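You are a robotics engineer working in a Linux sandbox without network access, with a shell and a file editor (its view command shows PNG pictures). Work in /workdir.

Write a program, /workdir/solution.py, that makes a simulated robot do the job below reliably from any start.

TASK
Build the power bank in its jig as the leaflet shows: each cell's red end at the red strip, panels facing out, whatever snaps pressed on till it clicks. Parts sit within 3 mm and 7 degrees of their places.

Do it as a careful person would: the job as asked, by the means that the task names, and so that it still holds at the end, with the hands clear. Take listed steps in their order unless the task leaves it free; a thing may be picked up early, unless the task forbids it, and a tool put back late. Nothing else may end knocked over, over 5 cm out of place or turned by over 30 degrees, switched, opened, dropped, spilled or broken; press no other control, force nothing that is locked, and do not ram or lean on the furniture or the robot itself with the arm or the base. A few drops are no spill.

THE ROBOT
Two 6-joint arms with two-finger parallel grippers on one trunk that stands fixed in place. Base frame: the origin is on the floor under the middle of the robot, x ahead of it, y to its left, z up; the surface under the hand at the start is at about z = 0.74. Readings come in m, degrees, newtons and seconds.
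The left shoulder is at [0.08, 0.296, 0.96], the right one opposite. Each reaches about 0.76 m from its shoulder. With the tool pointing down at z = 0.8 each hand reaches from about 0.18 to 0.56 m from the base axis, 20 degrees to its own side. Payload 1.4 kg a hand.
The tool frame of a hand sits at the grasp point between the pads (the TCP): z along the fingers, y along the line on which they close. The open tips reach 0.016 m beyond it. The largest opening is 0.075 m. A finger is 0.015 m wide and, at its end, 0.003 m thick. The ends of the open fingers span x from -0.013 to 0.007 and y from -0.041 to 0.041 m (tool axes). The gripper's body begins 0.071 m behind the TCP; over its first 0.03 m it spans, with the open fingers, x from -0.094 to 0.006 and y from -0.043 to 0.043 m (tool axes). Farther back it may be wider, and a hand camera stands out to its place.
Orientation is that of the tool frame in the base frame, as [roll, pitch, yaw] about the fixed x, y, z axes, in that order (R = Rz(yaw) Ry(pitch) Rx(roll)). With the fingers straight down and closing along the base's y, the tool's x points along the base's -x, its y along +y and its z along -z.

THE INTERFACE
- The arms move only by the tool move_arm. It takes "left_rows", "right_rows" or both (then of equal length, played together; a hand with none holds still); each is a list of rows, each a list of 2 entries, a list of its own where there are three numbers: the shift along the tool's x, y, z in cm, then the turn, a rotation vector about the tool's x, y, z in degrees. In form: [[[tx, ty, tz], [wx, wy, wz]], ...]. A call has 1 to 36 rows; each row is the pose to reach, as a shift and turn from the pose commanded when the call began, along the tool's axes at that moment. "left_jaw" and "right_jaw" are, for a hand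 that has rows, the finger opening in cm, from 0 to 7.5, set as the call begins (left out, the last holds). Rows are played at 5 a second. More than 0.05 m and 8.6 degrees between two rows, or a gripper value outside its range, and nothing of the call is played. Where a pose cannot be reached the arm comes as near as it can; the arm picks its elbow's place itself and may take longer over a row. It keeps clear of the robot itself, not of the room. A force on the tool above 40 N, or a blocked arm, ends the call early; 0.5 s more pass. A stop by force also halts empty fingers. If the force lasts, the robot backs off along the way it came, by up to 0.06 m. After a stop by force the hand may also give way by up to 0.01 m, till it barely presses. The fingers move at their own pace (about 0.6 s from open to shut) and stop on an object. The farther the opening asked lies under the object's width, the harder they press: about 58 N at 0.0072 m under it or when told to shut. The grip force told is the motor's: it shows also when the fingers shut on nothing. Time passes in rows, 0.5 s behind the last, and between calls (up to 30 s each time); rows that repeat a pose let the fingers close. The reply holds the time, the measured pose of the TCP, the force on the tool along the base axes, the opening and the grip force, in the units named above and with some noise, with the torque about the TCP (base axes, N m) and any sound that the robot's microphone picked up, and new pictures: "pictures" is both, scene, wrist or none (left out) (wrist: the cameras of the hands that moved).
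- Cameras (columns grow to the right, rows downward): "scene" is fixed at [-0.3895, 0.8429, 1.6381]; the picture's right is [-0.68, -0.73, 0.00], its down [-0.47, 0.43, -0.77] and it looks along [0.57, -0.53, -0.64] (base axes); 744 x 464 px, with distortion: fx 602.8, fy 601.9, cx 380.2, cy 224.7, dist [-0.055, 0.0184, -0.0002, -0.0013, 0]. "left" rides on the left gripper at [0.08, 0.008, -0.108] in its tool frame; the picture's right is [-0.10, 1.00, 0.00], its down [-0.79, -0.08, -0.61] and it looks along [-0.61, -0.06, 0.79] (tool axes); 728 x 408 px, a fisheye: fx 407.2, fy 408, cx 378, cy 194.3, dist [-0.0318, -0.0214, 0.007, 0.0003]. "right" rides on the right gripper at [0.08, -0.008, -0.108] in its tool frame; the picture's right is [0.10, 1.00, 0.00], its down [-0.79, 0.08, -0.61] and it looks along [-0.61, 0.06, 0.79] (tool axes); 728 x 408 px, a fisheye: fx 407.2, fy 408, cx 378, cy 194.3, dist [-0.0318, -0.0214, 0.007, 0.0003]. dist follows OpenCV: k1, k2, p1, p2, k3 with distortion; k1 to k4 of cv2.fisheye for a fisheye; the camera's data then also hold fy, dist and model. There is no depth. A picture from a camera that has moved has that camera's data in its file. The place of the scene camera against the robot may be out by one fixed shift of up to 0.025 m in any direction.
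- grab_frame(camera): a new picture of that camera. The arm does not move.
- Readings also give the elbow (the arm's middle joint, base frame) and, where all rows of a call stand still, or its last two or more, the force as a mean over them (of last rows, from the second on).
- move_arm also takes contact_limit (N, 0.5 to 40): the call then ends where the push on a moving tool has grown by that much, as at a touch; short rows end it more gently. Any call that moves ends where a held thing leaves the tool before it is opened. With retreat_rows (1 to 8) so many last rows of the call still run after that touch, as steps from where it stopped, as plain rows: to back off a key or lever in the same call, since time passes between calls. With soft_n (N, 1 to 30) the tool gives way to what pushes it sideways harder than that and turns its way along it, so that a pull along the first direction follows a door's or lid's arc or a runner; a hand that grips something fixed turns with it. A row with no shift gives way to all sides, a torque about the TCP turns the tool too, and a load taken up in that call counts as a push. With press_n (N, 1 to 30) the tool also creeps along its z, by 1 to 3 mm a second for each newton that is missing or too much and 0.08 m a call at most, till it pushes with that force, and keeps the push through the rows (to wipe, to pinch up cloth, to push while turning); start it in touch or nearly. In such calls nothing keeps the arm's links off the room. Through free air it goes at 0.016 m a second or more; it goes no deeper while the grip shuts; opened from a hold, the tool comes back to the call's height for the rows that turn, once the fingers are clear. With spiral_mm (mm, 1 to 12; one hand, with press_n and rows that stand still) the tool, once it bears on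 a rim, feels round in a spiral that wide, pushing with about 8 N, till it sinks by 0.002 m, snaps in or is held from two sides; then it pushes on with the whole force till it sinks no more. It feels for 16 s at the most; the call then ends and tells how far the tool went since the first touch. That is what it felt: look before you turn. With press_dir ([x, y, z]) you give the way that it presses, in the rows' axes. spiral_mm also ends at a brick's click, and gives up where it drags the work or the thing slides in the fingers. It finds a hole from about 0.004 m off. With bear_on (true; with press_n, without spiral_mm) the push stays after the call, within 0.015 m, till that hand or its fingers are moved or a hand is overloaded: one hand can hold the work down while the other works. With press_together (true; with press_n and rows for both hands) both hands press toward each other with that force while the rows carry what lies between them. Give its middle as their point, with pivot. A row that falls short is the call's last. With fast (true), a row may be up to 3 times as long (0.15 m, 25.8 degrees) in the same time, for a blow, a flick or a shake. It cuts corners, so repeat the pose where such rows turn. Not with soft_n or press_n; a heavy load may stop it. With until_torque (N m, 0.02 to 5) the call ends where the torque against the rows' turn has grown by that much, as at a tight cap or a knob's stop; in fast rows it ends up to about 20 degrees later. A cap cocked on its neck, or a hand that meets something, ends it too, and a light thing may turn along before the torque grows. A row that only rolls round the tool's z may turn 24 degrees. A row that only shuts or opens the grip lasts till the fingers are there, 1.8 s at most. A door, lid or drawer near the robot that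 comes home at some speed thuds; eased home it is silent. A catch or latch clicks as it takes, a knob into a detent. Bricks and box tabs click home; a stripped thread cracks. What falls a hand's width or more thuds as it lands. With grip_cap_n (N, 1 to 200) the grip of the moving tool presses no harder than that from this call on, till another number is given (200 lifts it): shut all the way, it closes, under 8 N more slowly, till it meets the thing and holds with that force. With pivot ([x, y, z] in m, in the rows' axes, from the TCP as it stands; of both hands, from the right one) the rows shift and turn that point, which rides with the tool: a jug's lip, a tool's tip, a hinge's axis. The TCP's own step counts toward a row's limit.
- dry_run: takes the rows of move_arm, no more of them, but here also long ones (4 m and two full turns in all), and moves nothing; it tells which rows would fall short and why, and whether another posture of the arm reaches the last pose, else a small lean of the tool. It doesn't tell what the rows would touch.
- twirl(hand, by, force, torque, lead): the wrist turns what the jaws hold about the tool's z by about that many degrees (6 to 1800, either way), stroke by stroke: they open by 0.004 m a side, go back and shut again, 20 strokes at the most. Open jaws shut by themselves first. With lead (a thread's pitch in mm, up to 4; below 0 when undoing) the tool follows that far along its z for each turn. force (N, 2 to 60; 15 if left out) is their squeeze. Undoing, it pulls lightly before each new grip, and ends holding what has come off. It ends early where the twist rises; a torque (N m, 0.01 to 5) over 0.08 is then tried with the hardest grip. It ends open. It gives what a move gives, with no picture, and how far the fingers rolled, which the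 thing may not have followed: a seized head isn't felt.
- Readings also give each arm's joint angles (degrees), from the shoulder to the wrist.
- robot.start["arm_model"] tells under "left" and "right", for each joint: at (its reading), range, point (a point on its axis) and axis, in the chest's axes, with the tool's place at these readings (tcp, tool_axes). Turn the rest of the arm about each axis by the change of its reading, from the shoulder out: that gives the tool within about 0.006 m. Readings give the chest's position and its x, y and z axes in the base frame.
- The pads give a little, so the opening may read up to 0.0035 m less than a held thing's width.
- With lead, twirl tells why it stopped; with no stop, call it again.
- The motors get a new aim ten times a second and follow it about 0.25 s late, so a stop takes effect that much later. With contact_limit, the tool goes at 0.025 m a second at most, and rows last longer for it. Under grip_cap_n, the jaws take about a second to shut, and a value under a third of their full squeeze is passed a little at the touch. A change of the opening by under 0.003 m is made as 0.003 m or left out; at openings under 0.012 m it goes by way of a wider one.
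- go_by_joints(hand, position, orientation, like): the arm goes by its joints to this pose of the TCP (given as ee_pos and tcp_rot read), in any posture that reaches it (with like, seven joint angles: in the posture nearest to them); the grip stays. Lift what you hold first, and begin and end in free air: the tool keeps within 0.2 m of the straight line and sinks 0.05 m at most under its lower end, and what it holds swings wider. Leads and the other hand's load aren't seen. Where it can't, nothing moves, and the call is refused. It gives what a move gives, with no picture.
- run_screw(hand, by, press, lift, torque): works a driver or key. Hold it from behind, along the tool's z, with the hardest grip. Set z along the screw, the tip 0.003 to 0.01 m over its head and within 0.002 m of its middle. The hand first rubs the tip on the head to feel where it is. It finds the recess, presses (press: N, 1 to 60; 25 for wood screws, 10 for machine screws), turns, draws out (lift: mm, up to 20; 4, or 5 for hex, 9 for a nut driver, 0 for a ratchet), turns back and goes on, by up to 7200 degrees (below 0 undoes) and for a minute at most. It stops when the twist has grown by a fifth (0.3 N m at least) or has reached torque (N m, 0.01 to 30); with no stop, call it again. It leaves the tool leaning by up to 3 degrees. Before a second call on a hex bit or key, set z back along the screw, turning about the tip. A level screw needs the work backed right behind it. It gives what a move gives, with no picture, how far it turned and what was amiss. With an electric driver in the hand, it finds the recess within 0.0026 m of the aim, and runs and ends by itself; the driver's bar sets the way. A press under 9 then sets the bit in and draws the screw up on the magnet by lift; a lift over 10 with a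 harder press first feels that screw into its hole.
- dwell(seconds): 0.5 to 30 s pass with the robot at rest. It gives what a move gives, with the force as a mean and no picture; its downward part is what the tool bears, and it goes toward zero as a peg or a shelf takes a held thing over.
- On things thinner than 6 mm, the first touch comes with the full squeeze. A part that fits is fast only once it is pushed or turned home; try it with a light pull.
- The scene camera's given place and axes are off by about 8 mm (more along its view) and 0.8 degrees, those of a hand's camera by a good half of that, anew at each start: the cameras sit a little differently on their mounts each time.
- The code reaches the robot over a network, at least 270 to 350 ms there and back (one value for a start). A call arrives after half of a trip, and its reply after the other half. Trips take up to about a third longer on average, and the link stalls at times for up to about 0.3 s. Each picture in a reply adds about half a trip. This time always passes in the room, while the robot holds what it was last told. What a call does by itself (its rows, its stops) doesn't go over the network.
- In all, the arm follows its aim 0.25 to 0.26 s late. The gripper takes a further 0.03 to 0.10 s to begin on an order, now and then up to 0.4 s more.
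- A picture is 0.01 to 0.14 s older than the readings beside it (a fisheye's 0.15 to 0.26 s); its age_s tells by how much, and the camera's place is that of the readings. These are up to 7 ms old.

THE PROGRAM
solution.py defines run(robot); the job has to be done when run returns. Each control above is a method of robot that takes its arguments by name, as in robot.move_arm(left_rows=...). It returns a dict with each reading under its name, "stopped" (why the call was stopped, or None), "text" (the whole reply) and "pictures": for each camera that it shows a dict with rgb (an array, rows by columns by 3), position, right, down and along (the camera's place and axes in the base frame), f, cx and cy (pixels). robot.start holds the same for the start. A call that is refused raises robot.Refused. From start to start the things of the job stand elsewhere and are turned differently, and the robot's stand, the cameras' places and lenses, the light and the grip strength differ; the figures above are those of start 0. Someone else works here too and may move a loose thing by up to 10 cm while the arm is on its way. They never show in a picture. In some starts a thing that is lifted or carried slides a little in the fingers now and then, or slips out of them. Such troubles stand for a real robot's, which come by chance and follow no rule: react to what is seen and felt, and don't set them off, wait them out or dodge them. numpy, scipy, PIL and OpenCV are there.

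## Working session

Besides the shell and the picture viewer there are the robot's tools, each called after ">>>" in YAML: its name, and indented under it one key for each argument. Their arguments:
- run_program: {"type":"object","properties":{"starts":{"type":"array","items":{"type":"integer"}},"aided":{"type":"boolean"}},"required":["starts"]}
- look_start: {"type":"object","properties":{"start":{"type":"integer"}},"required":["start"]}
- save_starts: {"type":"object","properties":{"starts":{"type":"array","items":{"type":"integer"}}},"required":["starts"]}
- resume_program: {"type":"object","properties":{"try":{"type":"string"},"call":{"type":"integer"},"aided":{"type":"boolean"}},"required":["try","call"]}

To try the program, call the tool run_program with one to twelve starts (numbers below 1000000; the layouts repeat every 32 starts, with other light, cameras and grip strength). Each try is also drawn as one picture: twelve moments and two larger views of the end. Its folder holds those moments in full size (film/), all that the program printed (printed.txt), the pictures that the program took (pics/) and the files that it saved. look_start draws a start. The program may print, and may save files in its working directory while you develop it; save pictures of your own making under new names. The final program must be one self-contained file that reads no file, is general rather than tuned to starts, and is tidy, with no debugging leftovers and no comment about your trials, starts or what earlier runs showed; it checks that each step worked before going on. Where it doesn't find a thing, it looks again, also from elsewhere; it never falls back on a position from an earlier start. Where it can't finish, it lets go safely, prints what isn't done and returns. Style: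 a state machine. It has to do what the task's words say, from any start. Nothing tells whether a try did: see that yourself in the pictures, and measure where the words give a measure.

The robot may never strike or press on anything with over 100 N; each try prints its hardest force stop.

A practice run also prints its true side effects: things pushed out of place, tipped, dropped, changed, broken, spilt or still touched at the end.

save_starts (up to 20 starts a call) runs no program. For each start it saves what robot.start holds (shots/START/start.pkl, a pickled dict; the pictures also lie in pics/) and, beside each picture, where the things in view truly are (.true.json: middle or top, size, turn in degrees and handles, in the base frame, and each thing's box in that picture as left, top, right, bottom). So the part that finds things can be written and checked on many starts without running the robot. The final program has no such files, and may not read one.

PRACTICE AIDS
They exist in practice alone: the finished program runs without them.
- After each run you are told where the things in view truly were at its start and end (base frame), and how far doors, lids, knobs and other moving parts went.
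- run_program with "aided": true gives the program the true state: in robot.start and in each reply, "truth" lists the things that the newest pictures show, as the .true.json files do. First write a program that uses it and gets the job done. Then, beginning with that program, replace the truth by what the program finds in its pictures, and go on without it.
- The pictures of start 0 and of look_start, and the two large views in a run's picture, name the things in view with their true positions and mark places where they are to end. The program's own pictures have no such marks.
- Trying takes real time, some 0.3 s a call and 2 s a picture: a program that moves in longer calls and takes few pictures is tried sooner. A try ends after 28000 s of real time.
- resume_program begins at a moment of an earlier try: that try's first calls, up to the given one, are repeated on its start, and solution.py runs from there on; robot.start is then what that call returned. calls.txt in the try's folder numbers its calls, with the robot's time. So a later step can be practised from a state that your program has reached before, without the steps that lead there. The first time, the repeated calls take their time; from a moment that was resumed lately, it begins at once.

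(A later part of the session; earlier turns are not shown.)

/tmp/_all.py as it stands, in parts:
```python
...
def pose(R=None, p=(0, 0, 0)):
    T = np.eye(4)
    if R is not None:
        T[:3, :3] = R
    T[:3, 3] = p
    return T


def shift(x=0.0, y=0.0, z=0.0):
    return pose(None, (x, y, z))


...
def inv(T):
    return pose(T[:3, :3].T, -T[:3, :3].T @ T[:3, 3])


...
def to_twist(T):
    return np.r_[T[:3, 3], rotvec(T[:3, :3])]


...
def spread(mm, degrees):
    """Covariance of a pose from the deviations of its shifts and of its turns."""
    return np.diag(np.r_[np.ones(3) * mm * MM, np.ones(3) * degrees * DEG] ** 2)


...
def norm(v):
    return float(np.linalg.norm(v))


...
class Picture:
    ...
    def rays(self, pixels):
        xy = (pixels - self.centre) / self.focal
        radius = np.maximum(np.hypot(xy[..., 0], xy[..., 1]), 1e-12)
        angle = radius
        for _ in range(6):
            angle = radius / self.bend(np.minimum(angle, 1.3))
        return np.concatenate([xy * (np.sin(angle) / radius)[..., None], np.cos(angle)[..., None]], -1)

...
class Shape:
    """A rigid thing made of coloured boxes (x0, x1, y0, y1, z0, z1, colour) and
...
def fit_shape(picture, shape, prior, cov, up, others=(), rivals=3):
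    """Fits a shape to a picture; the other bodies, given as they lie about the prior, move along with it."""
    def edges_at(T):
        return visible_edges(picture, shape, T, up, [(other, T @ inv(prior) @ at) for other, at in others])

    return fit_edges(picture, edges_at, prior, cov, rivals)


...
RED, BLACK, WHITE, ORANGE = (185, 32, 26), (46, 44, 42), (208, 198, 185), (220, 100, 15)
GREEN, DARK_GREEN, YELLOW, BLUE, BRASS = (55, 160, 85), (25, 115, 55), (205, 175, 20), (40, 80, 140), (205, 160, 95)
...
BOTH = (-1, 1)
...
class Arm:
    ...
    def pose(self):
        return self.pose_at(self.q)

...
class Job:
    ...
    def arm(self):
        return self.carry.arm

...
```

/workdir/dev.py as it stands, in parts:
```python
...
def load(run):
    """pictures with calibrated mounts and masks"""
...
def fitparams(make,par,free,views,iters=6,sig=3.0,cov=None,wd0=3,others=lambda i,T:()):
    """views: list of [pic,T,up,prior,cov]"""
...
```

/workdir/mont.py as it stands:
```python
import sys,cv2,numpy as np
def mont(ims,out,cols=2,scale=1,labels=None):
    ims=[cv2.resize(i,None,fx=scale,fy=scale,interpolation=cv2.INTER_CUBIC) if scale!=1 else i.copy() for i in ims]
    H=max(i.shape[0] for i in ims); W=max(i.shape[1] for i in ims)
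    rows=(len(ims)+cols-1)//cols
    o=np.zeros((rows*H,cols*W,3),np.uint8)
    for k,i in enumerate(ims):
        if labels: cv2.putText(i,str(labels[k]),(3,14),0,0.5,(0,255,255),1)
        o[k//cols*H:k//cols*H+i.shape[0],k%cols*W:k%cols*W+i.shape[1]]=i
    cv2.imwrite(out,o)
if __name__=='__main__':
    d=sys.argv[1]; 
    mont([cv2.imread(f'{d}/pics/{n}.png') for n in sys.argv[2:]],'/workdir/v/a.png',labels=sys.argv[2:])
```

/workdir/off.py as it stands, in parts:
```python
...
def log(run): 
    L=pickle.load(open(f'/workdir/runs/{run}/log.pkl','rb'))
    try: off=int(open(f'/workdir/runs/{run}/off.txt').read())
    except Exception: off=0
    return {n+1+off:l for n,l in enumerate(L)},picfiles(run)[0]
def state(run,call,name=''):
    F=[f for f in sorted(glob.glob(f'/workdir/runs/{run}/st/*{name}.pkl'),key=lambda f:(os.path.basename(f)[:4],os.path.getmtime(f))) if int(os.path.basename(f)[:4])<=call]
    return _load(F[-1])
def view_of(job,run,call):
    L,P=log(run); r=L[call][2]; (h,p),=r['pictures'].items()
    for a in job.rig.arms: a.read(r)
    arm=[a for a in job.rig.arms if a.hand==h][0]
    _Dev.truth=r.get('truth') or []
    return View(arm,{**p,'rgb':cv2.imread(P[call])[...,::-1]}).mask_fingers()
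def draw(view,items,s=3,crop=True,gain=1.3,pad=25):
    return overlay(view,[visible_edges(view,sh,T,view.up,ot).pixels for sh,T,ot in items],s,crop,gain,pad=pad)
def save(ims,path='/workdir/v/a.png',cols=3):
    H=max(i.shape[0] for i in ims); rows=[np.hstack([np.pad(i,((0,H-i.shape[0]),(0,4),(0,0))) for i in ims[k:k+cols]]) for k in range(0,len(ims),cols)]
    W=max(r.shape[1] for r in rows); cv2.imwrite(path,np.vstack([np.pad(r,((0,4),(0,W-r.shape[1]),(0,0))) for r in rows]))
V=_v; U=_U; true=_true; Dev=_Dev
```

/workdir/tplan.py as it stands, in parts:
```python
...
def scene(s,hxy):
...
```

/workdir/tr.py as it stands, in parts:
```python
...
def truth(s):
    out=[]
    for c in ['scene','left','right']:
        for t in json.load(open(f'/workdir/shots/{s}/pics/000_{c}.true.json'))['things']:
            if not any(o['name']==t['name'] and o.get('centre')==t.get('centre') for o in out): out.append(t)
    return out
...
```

View /workdir/v/a.png

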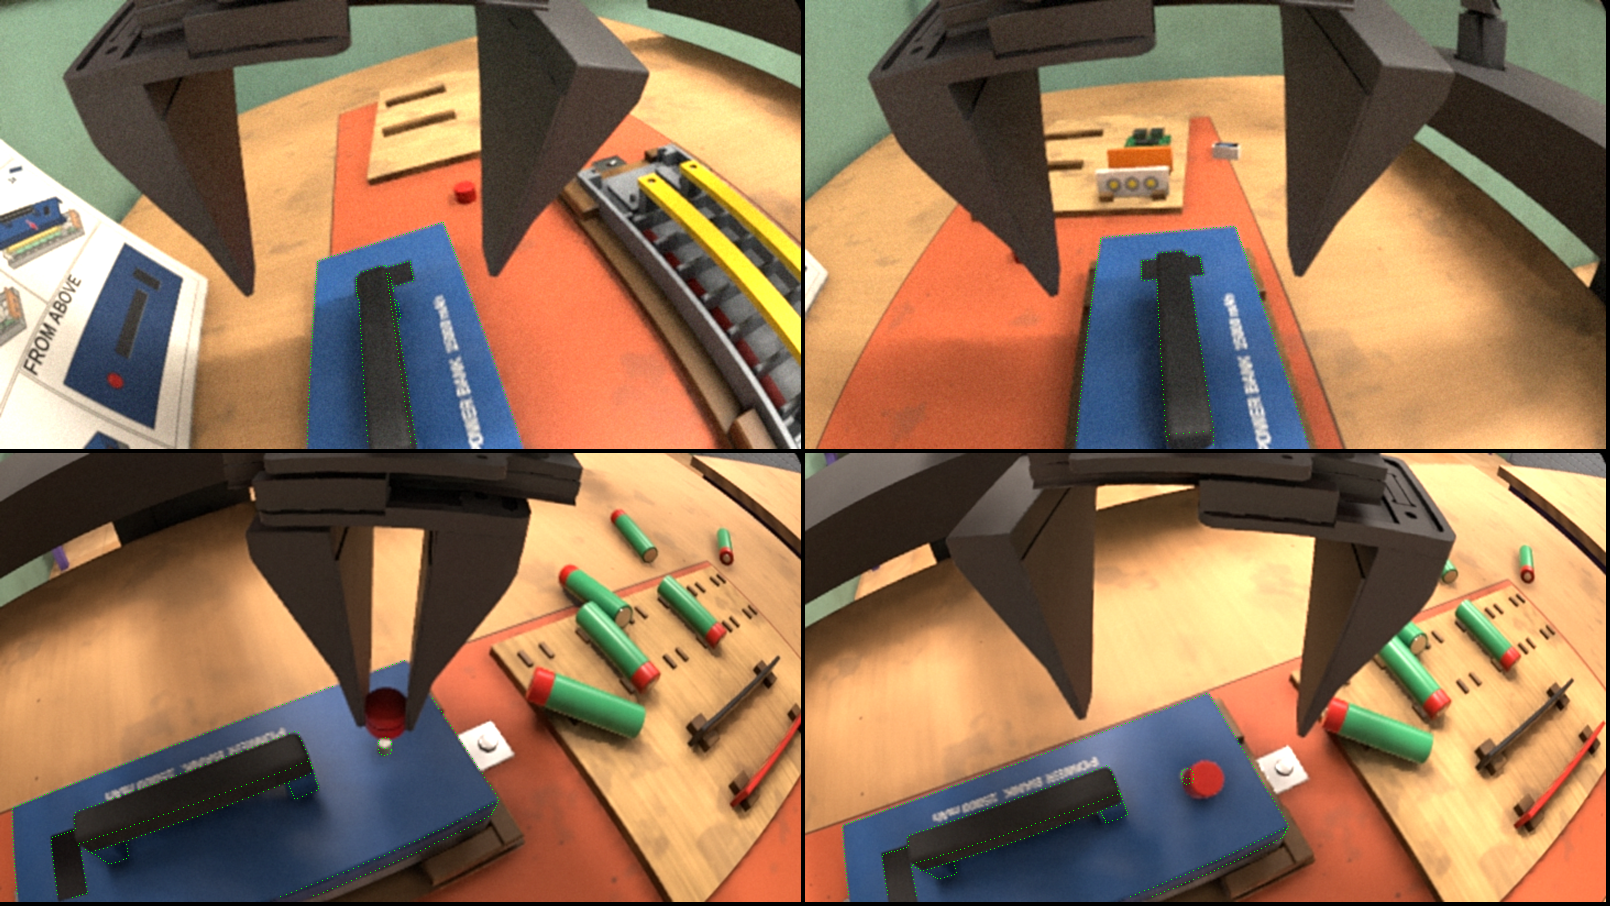

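```bash
cd /workdir; cat tr.py; python3 - <<'E'
from tr import *
import collections
c=collections.Counter()
for s in range(32):
    for t in truth(s): c[t['name']]+=1
print(c)
for t in truth(3): print({k:v for k,v in t.items() if k not in('box',)})
E
cat > t.py <<'E'
from off import *
import dev
run='016_start3'; views=[]
job=state(run,145,'choose')
lid=[p for p in job.scene.parts if p.kind.name=='lid'][0]
L,P=log(run)
def add(v,T):
    f=fit_shape(v,lid.shape,inv(v.camera)@T,spread(3,2),v.up)
    if f.score>.3 and f.count>150 and norm(f.T[:3,3])<.4: views.append([v,f.T,v.up,f.T,spread(4,1.5)]); print(round(f.score,2),f.count,end='; ')
for c in 194,196,197,207,215,248: add(view_of(job,run,c),job.scene.housing.pose@shift(z=.0436))
for run in '016_start3','016_start1','016_start18','015_start18':
    j=state(run,20,'choose'); l=[p for p in j.scene.parts if p.kind.name=='lid'][0]
    for c in sorted(log(run)[1])[:11]: add(view_of(j,run,c),l.pose)
print(len(views))
def make(p):
    boxes=[(-p['L'],p['L'],-p['W'],p['W'],-22,p['top'],BLUE),(-p['hl'],p['hl'],-p['hw'],p['hw'],p['h0'],p['h1'],BLACK),(p['w0'],p['w1'],-p['ww'],p['ww'],p['top'],p['top']+.05,BLACK)]
    boxes+=[(p['p0']*s,p['p1']*s,-p['pw'],p['pw'],p['top'],p['h0'],BLUE) for s in BOTH]
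    return Shape(boxes,[(2,(p['px'],0,(p['top']+p['pz'])/2),p['pr'],(p['pz']-p['top'])/2,WHITE)])
par=dict(L=108,W=39.8,top=-6,hl=47.2,hw=6.7,h0=10.4,h1=19.2,w0=62,w1=80,ww=15.4,p0=37.3,p1=47.5,pw=5.5,px=-78.2,pz=-.6,pr=2.5)
par=dev.fitparams(make,par,[k for k in par if k!='L'],views,8)
S=make(par)
o=sorted(views,key=lambda v:norm(v[1][:3,3]))
save([draw(v[0],[(S,v[1],())],2,True,1.6,8) for v in (o[2],o[4],o[7],o[9])],cols=2)
E
python3 t.py
```

```text
import json,glob,pickle,numpy as np
def truth(s):
    out=[]
    for c in ['scene','left','right']:
        for t in json.load(open(f'/workdir/shots/{s}/pics/000_{c}.true.json'))['things']:
            if not any(o['name']==t['name'] and o.get('centre')==t.get('centre') for o in out): out.append(t)
    return out
if __name__=='__main__':
    import collections
    keys=set()
    by=collections.defaultdict(list)
    for s in range(32):
        for t in truth(s):
            keys|=set(t)
            by[t['name']].append((s,t))
    print(keys)
    for n,l in by.items():
        print('==',n,len(l),l[0][1]['size'])
        if n=='green cell': continue
        print(' | '.join(f"{s}: {t['centre'][0]:.3f} {t['centre'][1]:.3f} {t['centre'][2]:.3f} y{t['yaw']:.0f} t{t['tilt']}" for s,t in l))
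Counter({'green cell': 192, 'yellow cell bar': 64, 'black contact strip': 32, 'red contact strip': 32, 'white lamp panel': 32, 'orange port panel': 32, 'green circuit board': 32, 'charge display': 32, 'power bank lid': 32, 'red lamp button': 32})
{'name': 'black contact strip', 'centre': [0.483, 0.3, 0.757], 'size': [0.14, 0.004, 0.018], 'yaw': -90.0, 'tilt': 0, 'foot_top_z': [0.748, 0.766]}
{'name': 'red contact strip', 'centre': [0.529, 0.3, 0.757], 'size': [0.14, 0.004, 0.018], 'yaw': -90.0, 'tilt': 0, 'foot_top_z': [0.748, 0.766]}
{'name': 'white lamp panel', 'centre': [0.448, -0.23, 0.76], 'size': [0.004, 0.06, 0.025], 'yaw': -96.0, 'tilt': 0, 'foot_top_z': [0.748, 0.773]}
{'name': 'orange port panel', 'centre': [0.443, -0.28, 0.76], 'size': [0.004, 0.06, 0.025], 'yaw': -96.0, 'tilt': 0, 'foot_top_z': [0.748, 0.773]}
{'name': 'green circuit board', 'centre': [0.436, -0.344, 0.761], 'size': [0.034, 0.048, 0.01], 'yaw': -96.0, 'tilt': 0, 'foot_top_z': [0.756, 0.766]}
{'name': 'green cell', 'centre': [0.35, 0.509, 0.749], 'size': [0.018, 0.065, 0.018], 'yaw': -149.0, 'tilt': 0, 'foot_top_z': [0.74, 0.758]}
{'name': 'green cell', 'centre': [0.306, 0.373, 0.749], 'size': [0.018, 0.065, 0.018], 'yaw': 71.0, 'tilt': 0, 'foot_top_z': [0.74, 0.758]}
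{'name': 'green cell', 'centre': [0.409, 0.324, 0.758], 'size': [0.018, 0.065, 0.018], 'yaw': -90.0, 'tilt': 0, 'foot_top_z': [0.749, 0.767]}
{'name': 'green cell', 'centre': [0.364, 0.251, 0.756], 'size': [0.018, 0.065, 0.018], 'yaw': -100.0, 'tilt': 165, 'foot_top_z': [0.739, 0.774]}
{'name': 'green cell', 'centre': [0.409, 0.228, 0.758], 'size': [0.018, 0.065, 0.018], 'yaw': -90.0, 'tilt': 0, 'foot_top_z': [0.749, 0.767]}
{'name': 'green cell', 'centre': [0.433, 0.177, 0.76], 'size': [0.018, 0.065, 0.018], 'yaw': 136.0, 'tilt': 31, 'foot_top_z': [0.746, 0.775]}
{'name': 'charge display', 'centre': [0.301, -0.354, 0.747], 'size': [0.014, 0.027, 0.014], 'yaw': 71.0, 'tilt': 0, 'foot_top_z': [0.74, 0.754]}
{'name': 'yellow cell bar', 'centre': [0.51, -0.357, 0.758], 'size': [0.16, 0.012, 0.005], 'yaw': -96.0, 'tilt': 0, 'foot_top_z': [0.756, 0.761]}
{'name': 'yellow cell bar', 'centre': [0.558, -0.362, 0.758], 'size': [0.16, 0.012, 0.005], 'yaw': -96.0, 'tilt': 0, 'foot_top_z': [0.756, 0.761]}
{'name': 'power bank lid', 'centre': [0.591, -0.005, 0.762], 'size': [0.216, 0.08, 0.044], 'yaw': -90.0, 'tilt': 0, 'foot_top_z': [0.74, 0.783]}
{'name': 'red lamp button', 'centre': [0.53, -0.159, 0.745], 'size': [0.015, 0.015, 0.011], 'yaw': -11.0, 'tilt': 0, 'foot_top_z': [0.74, 0.751]}
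0.49 314; 0.37 493; 0.33 474; 0.4 491; 0.6 688; 0.65 641; 0.71 721; 0.69 743; 0.71 718; 0.69 744; 10
score 0.559 0.317 W=39.80 top=-5.79 hl=47.44 hw=6.58 h0=10.37 h1=19.06 w0=61.99 w1=79.95 ww=15.96 p0=37.30(±0.2) p1=47.85 pw=5.50(±3.0) px=-78.32 pz=-0.44(±0.2) pr=2.45
```

View /workdir/v/a.png

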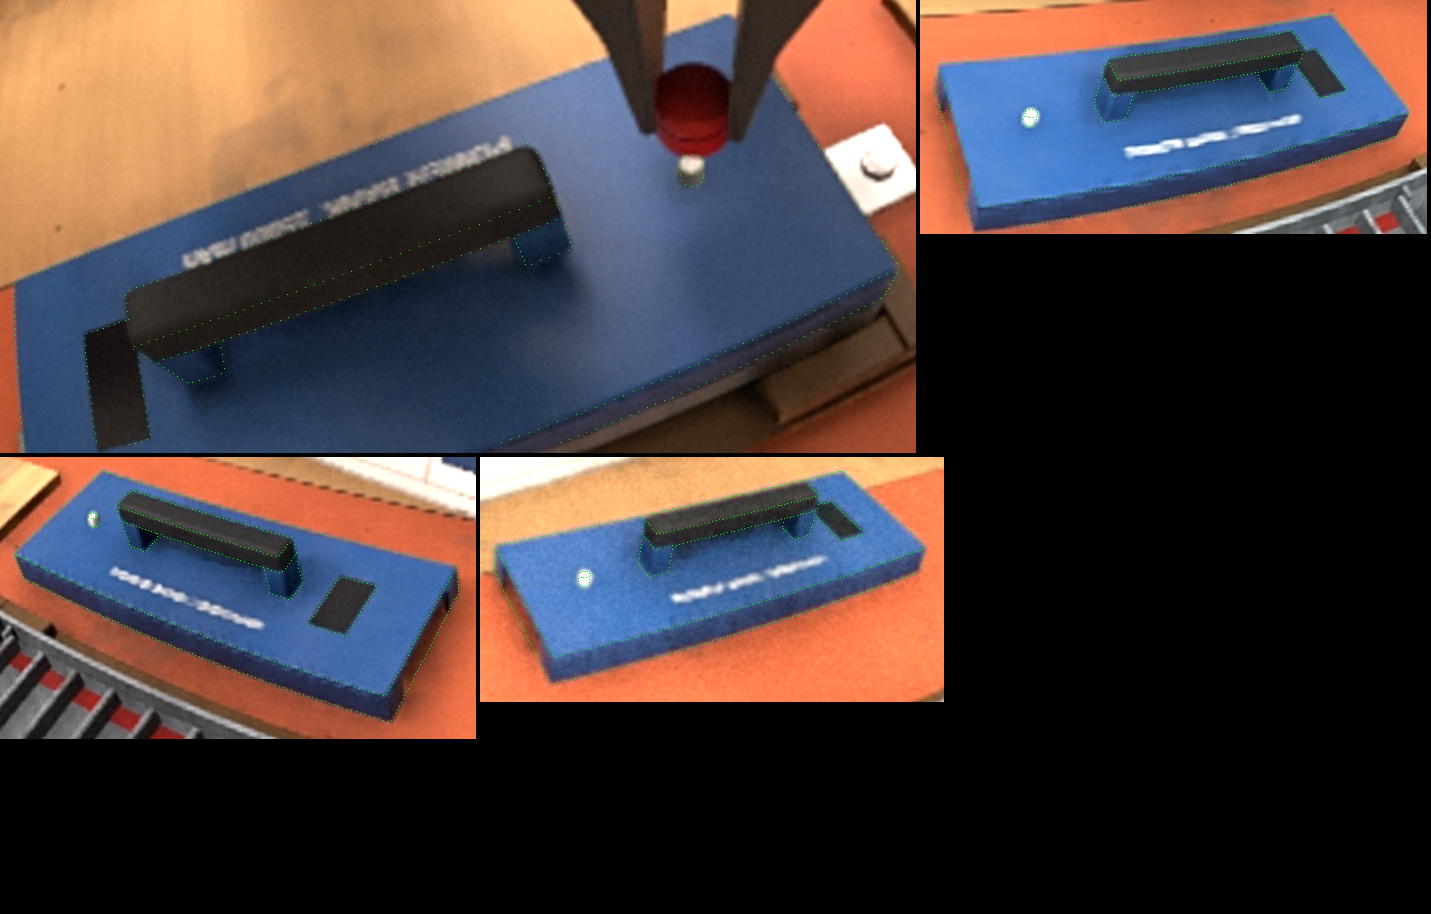

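```bash
cd /workdir; python3 - <<'E'
import cv2,numpy as np
ims=[]
for s in (0,1,2,3,6,9,13,17,21):
    im=cv2.imread(f'shots/{s}/pics/000_scene.png')[60:330,170:600]
    im=cv2.resize(im,None,fx=1.25,fy=1.25,interpolation=cv2.INTER_CUBIC); cv2.putText(im,str(s),(4,16),0,.6,(255,255,255),2); ims.append(im)
cv2.imwrite('v/a.png',np.vstack([np.hstack(ims[i:i+3]) for i in (0,3,6)]))
E
```

```text
(no output)
```

View /workdir/v/a.png

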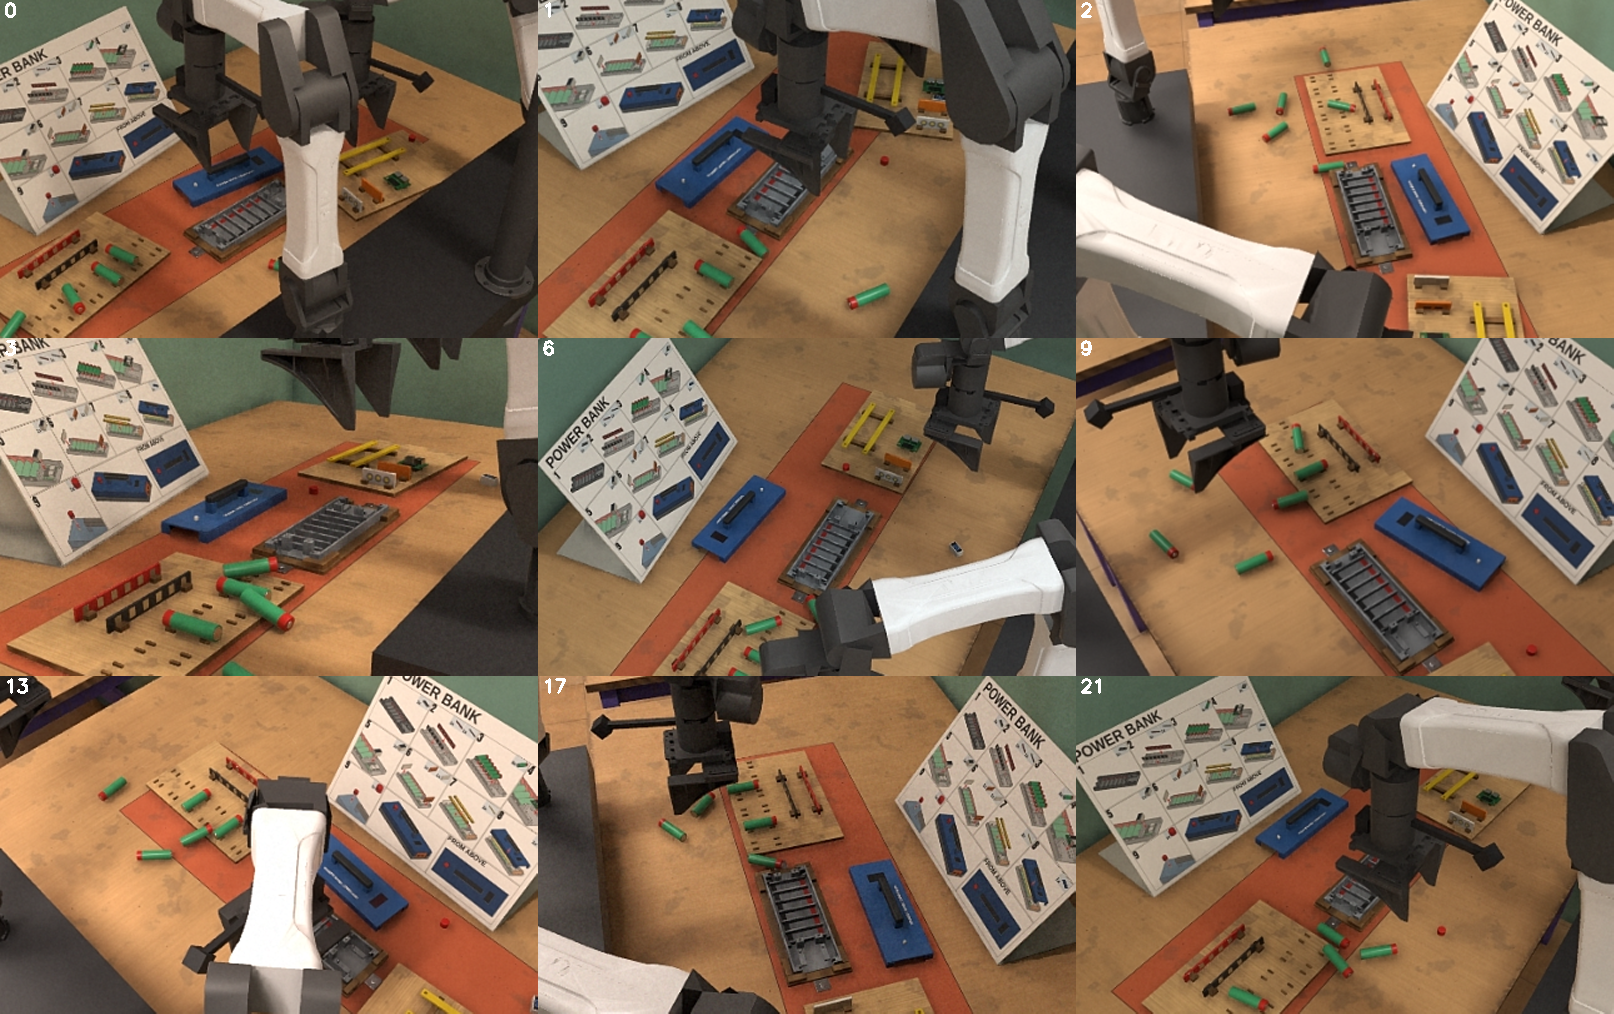

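```bash
cd /workdir; cat > t.py <<'E'
from off import *
import dev
run='016_start3'; 
job=state(run,207,'take'); H=job.scene.housing.pose
for c in 207,248:
    v=view_of(job,run,c); f=fit_shape(v,job.kinds['lid'].shape,inv(v.camera)@H@shift(z=.0436),spread(3,2),v.up); Hc=f.T@shift(z=-.0436)
    s=1.1
    px={207:[(460,737),(494,721),(513,755),(478,771),(487,742)],248:[(1258-805,761),(1290-805,746),(1308-805,780),(1274-805,795),(1283-805,767)]}[c]
    for k,(x,y) in enumerate(px):
        u=np.array([728-x/s,408-(y-453)/s]); r=v.rays(u[None])[0]@Hc[:3,:3]; o=inv(Hc)[:3,3]; z=.002 if k<4 else .006
        print(c,V((o+r*(z-o[2])/r[2])*1e3))
views=[]
def make(p):
    return Shape(cylinders=[(2,(0,0,(p['g']+p['t'])/2),p['r'],(p['t']-p['g'])/2,RED),(2,(0,0,(p['g']-5.35)/2),p['r2'],(p['g']+5.35)/2,RED)],step=1)
par=dict(g=-1,t=5.35,r=7.4,r2=7.4); S=make(par)
j=state(run,197,'take')
ims=[]
for c in 196,197:
    v=view_of(j,run,c); f=fit_shape(v,j.part.shape,inv(v.camera)@j.part.pose,spread(1,1),v.up); print(f.score); ims.append(draw(v,[(j.part.shape,f.T,())],5,True,1.5,14))
j=state(run,222,'insert')
for c in 207,215,237:
    v=view_of(j,run,c); T=inv(j.arm.grasp@j.arm.mount); ot=[(job.kinds['lid'].shape,inv(v.camera)@H@shift(z=.0436))]
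    f=fit_shape(v,j.part.shape,T,spread(2,2),v.up,ot); print(f.score,f.count,V(to_twist(inv(T)@f.T)*U)); ims.append(draw(v,[(j.part.shape,f.T,ot)],5,True,1.8,14))
save(ims,cols=5)
E
python3 t.py
```

```text
207 -124.6 -9.7 2.0
207 -146.1 -10.1 2.0
207 -143.6 11.9 2.0
207 -122.6 11.3 2.0
207 -133.6 0.9 6.0
248 -125.0 -10.3 2.0
248 -146.4 -10.7 2.0
248 -144.1 12.6 2.0
248 -122.6 11.8 2.0
248 -134.0 0.8 6.0
0.5968286614256751
0.6144774558308279
0.25572230335176727 40 1.5 0.1 -0.6 -0.1 -0.2 -0.0
0.20447861574242876 37 1.1 0.2 -0.1 -0.1 -0.4 -0.0
0.1674461268574409 38 0.8 0.2 0.3 -0.0 -0.1 0.0
```

View /workdir/v/a.png

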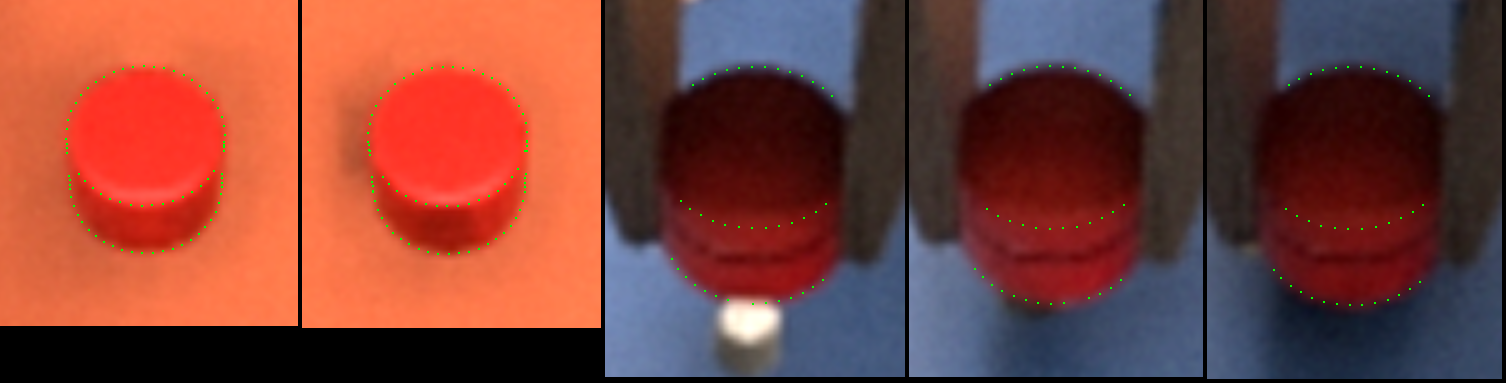

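```bash
cd /workdir; python3 - <<'E'
from tr import *
for s in range(32):
    T=truth(s); g=lambda n:[t for t in T if t['name']==n]
    b=g('green circuit board')[0]; l=g('white lamp panel')[0]; p=g('orange port panel')[0]
    d=np.array(b['centre'])-l['centre']; a=np.degrees(np.arctan2(d[1],d[0]))
    print(s,[round((x['yaw']-a+180)%360-180) for x in (l,p,b)],round(np.hypot(*d[:2])*1e3),'z',b['centre'][2], end=' | ')
E
python3 - <<'E'
import pickle
L=pickle.load(open('/workdir/runs/016_start18/log.pkl','rb'))
for n,k,r in L:
    if r.get('stopped') or any('reach' in x for x in r): print(n,[ (a,b) for a,b in r.items() if 'reach' in a or a=='stopped'])
E
grep -h '!!' runs/01*/trace.txt | cut -d' ' -f2- | cut -c1-220 | sort | uniq -c | sort -rn | head
```

```text
0 [0, 0, 0] 115 z 0.761 | 1 [1, 1, 1] 115 z 0.761 | 2 [1, 1, 1] 115 z 0.761 | 3 [0, 0, 0] 115 z 0.761 | 4 [0, 0, 0] 115 z 0.761 | 5 [0, 0, 0] 115 z 0.761 | 6 [0, 0, 0] 115 z 0.761 | 7 [-1, -1, -1] 115 z 0.761 | 8 [0, 0, 0] 115 z 0.761 | 9 [0, 0, 0] 115 z 0.761 | 10 [0, 0, 0] 115 z 0.761 | 11 [0, 0, 0] 115 z 0.761 | 12 [0, 0, 0] 115 z 0.761 | 13 [0, 0, 0] 114 z 0.761 | 14 [-1, -1, -1] 115 z 0.761 | 15 [0, 0, 0] 115 z 0.761 | 16 [0, 0, 0] 115 z 0.761 | 17 [0, 0, 0] 115 z 0.761 | 18 [0, 0, 0] 115 z 0.761 | 19 [0, 0, 0] 115 z 0.761 | 20 [0, 0, 0] 115 z 0.761 | 21 [0, 0, 0] 114 z 0.761 | 22 [-1, -1, -1] 115 z 0.761 | 23 [0, 0, 0] 115 z 0.761 | 24 [0, 0, 0] 115 z 0.761 | 25 [-1, -1, -1] 115 z 0.761 | 26 [-1, -1, -1] 115 z 0.761 | 27 [0, 0, 0] 116 z 0.761 | 28 [0, 0, 0] 115 z 0.761 | 29 [0, 0, 0] 115 z 0.761 | 30 [0, 0, 0] 115 z 0.761 | 31 [0, 0, 0] 115 z 0.761 | move_arm [('stopped', None), ('right hand out of reach, approached as far as the arm can', "row 15 (row 15: the arm would meet the robot's body; short by 0.008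 m and 2.0 degrees)")]
      7    !! heard: snap
      1    !! stopped in row 6 (right hand): the arm was blocked (hand on something outside); the commanded pose is now the measured one
      1    !! right hand out of reach, approached as far as the arm can: row 15 (row 15: the arm would meet the robot's body; short by 0.008 m and 2.0 degrees)
      1    !! left hand out of reach, approached as far as the arm can: row 22 (row 22: the arm would meet the robot's body; short by 0.018 m and 1.0 degrees)
```

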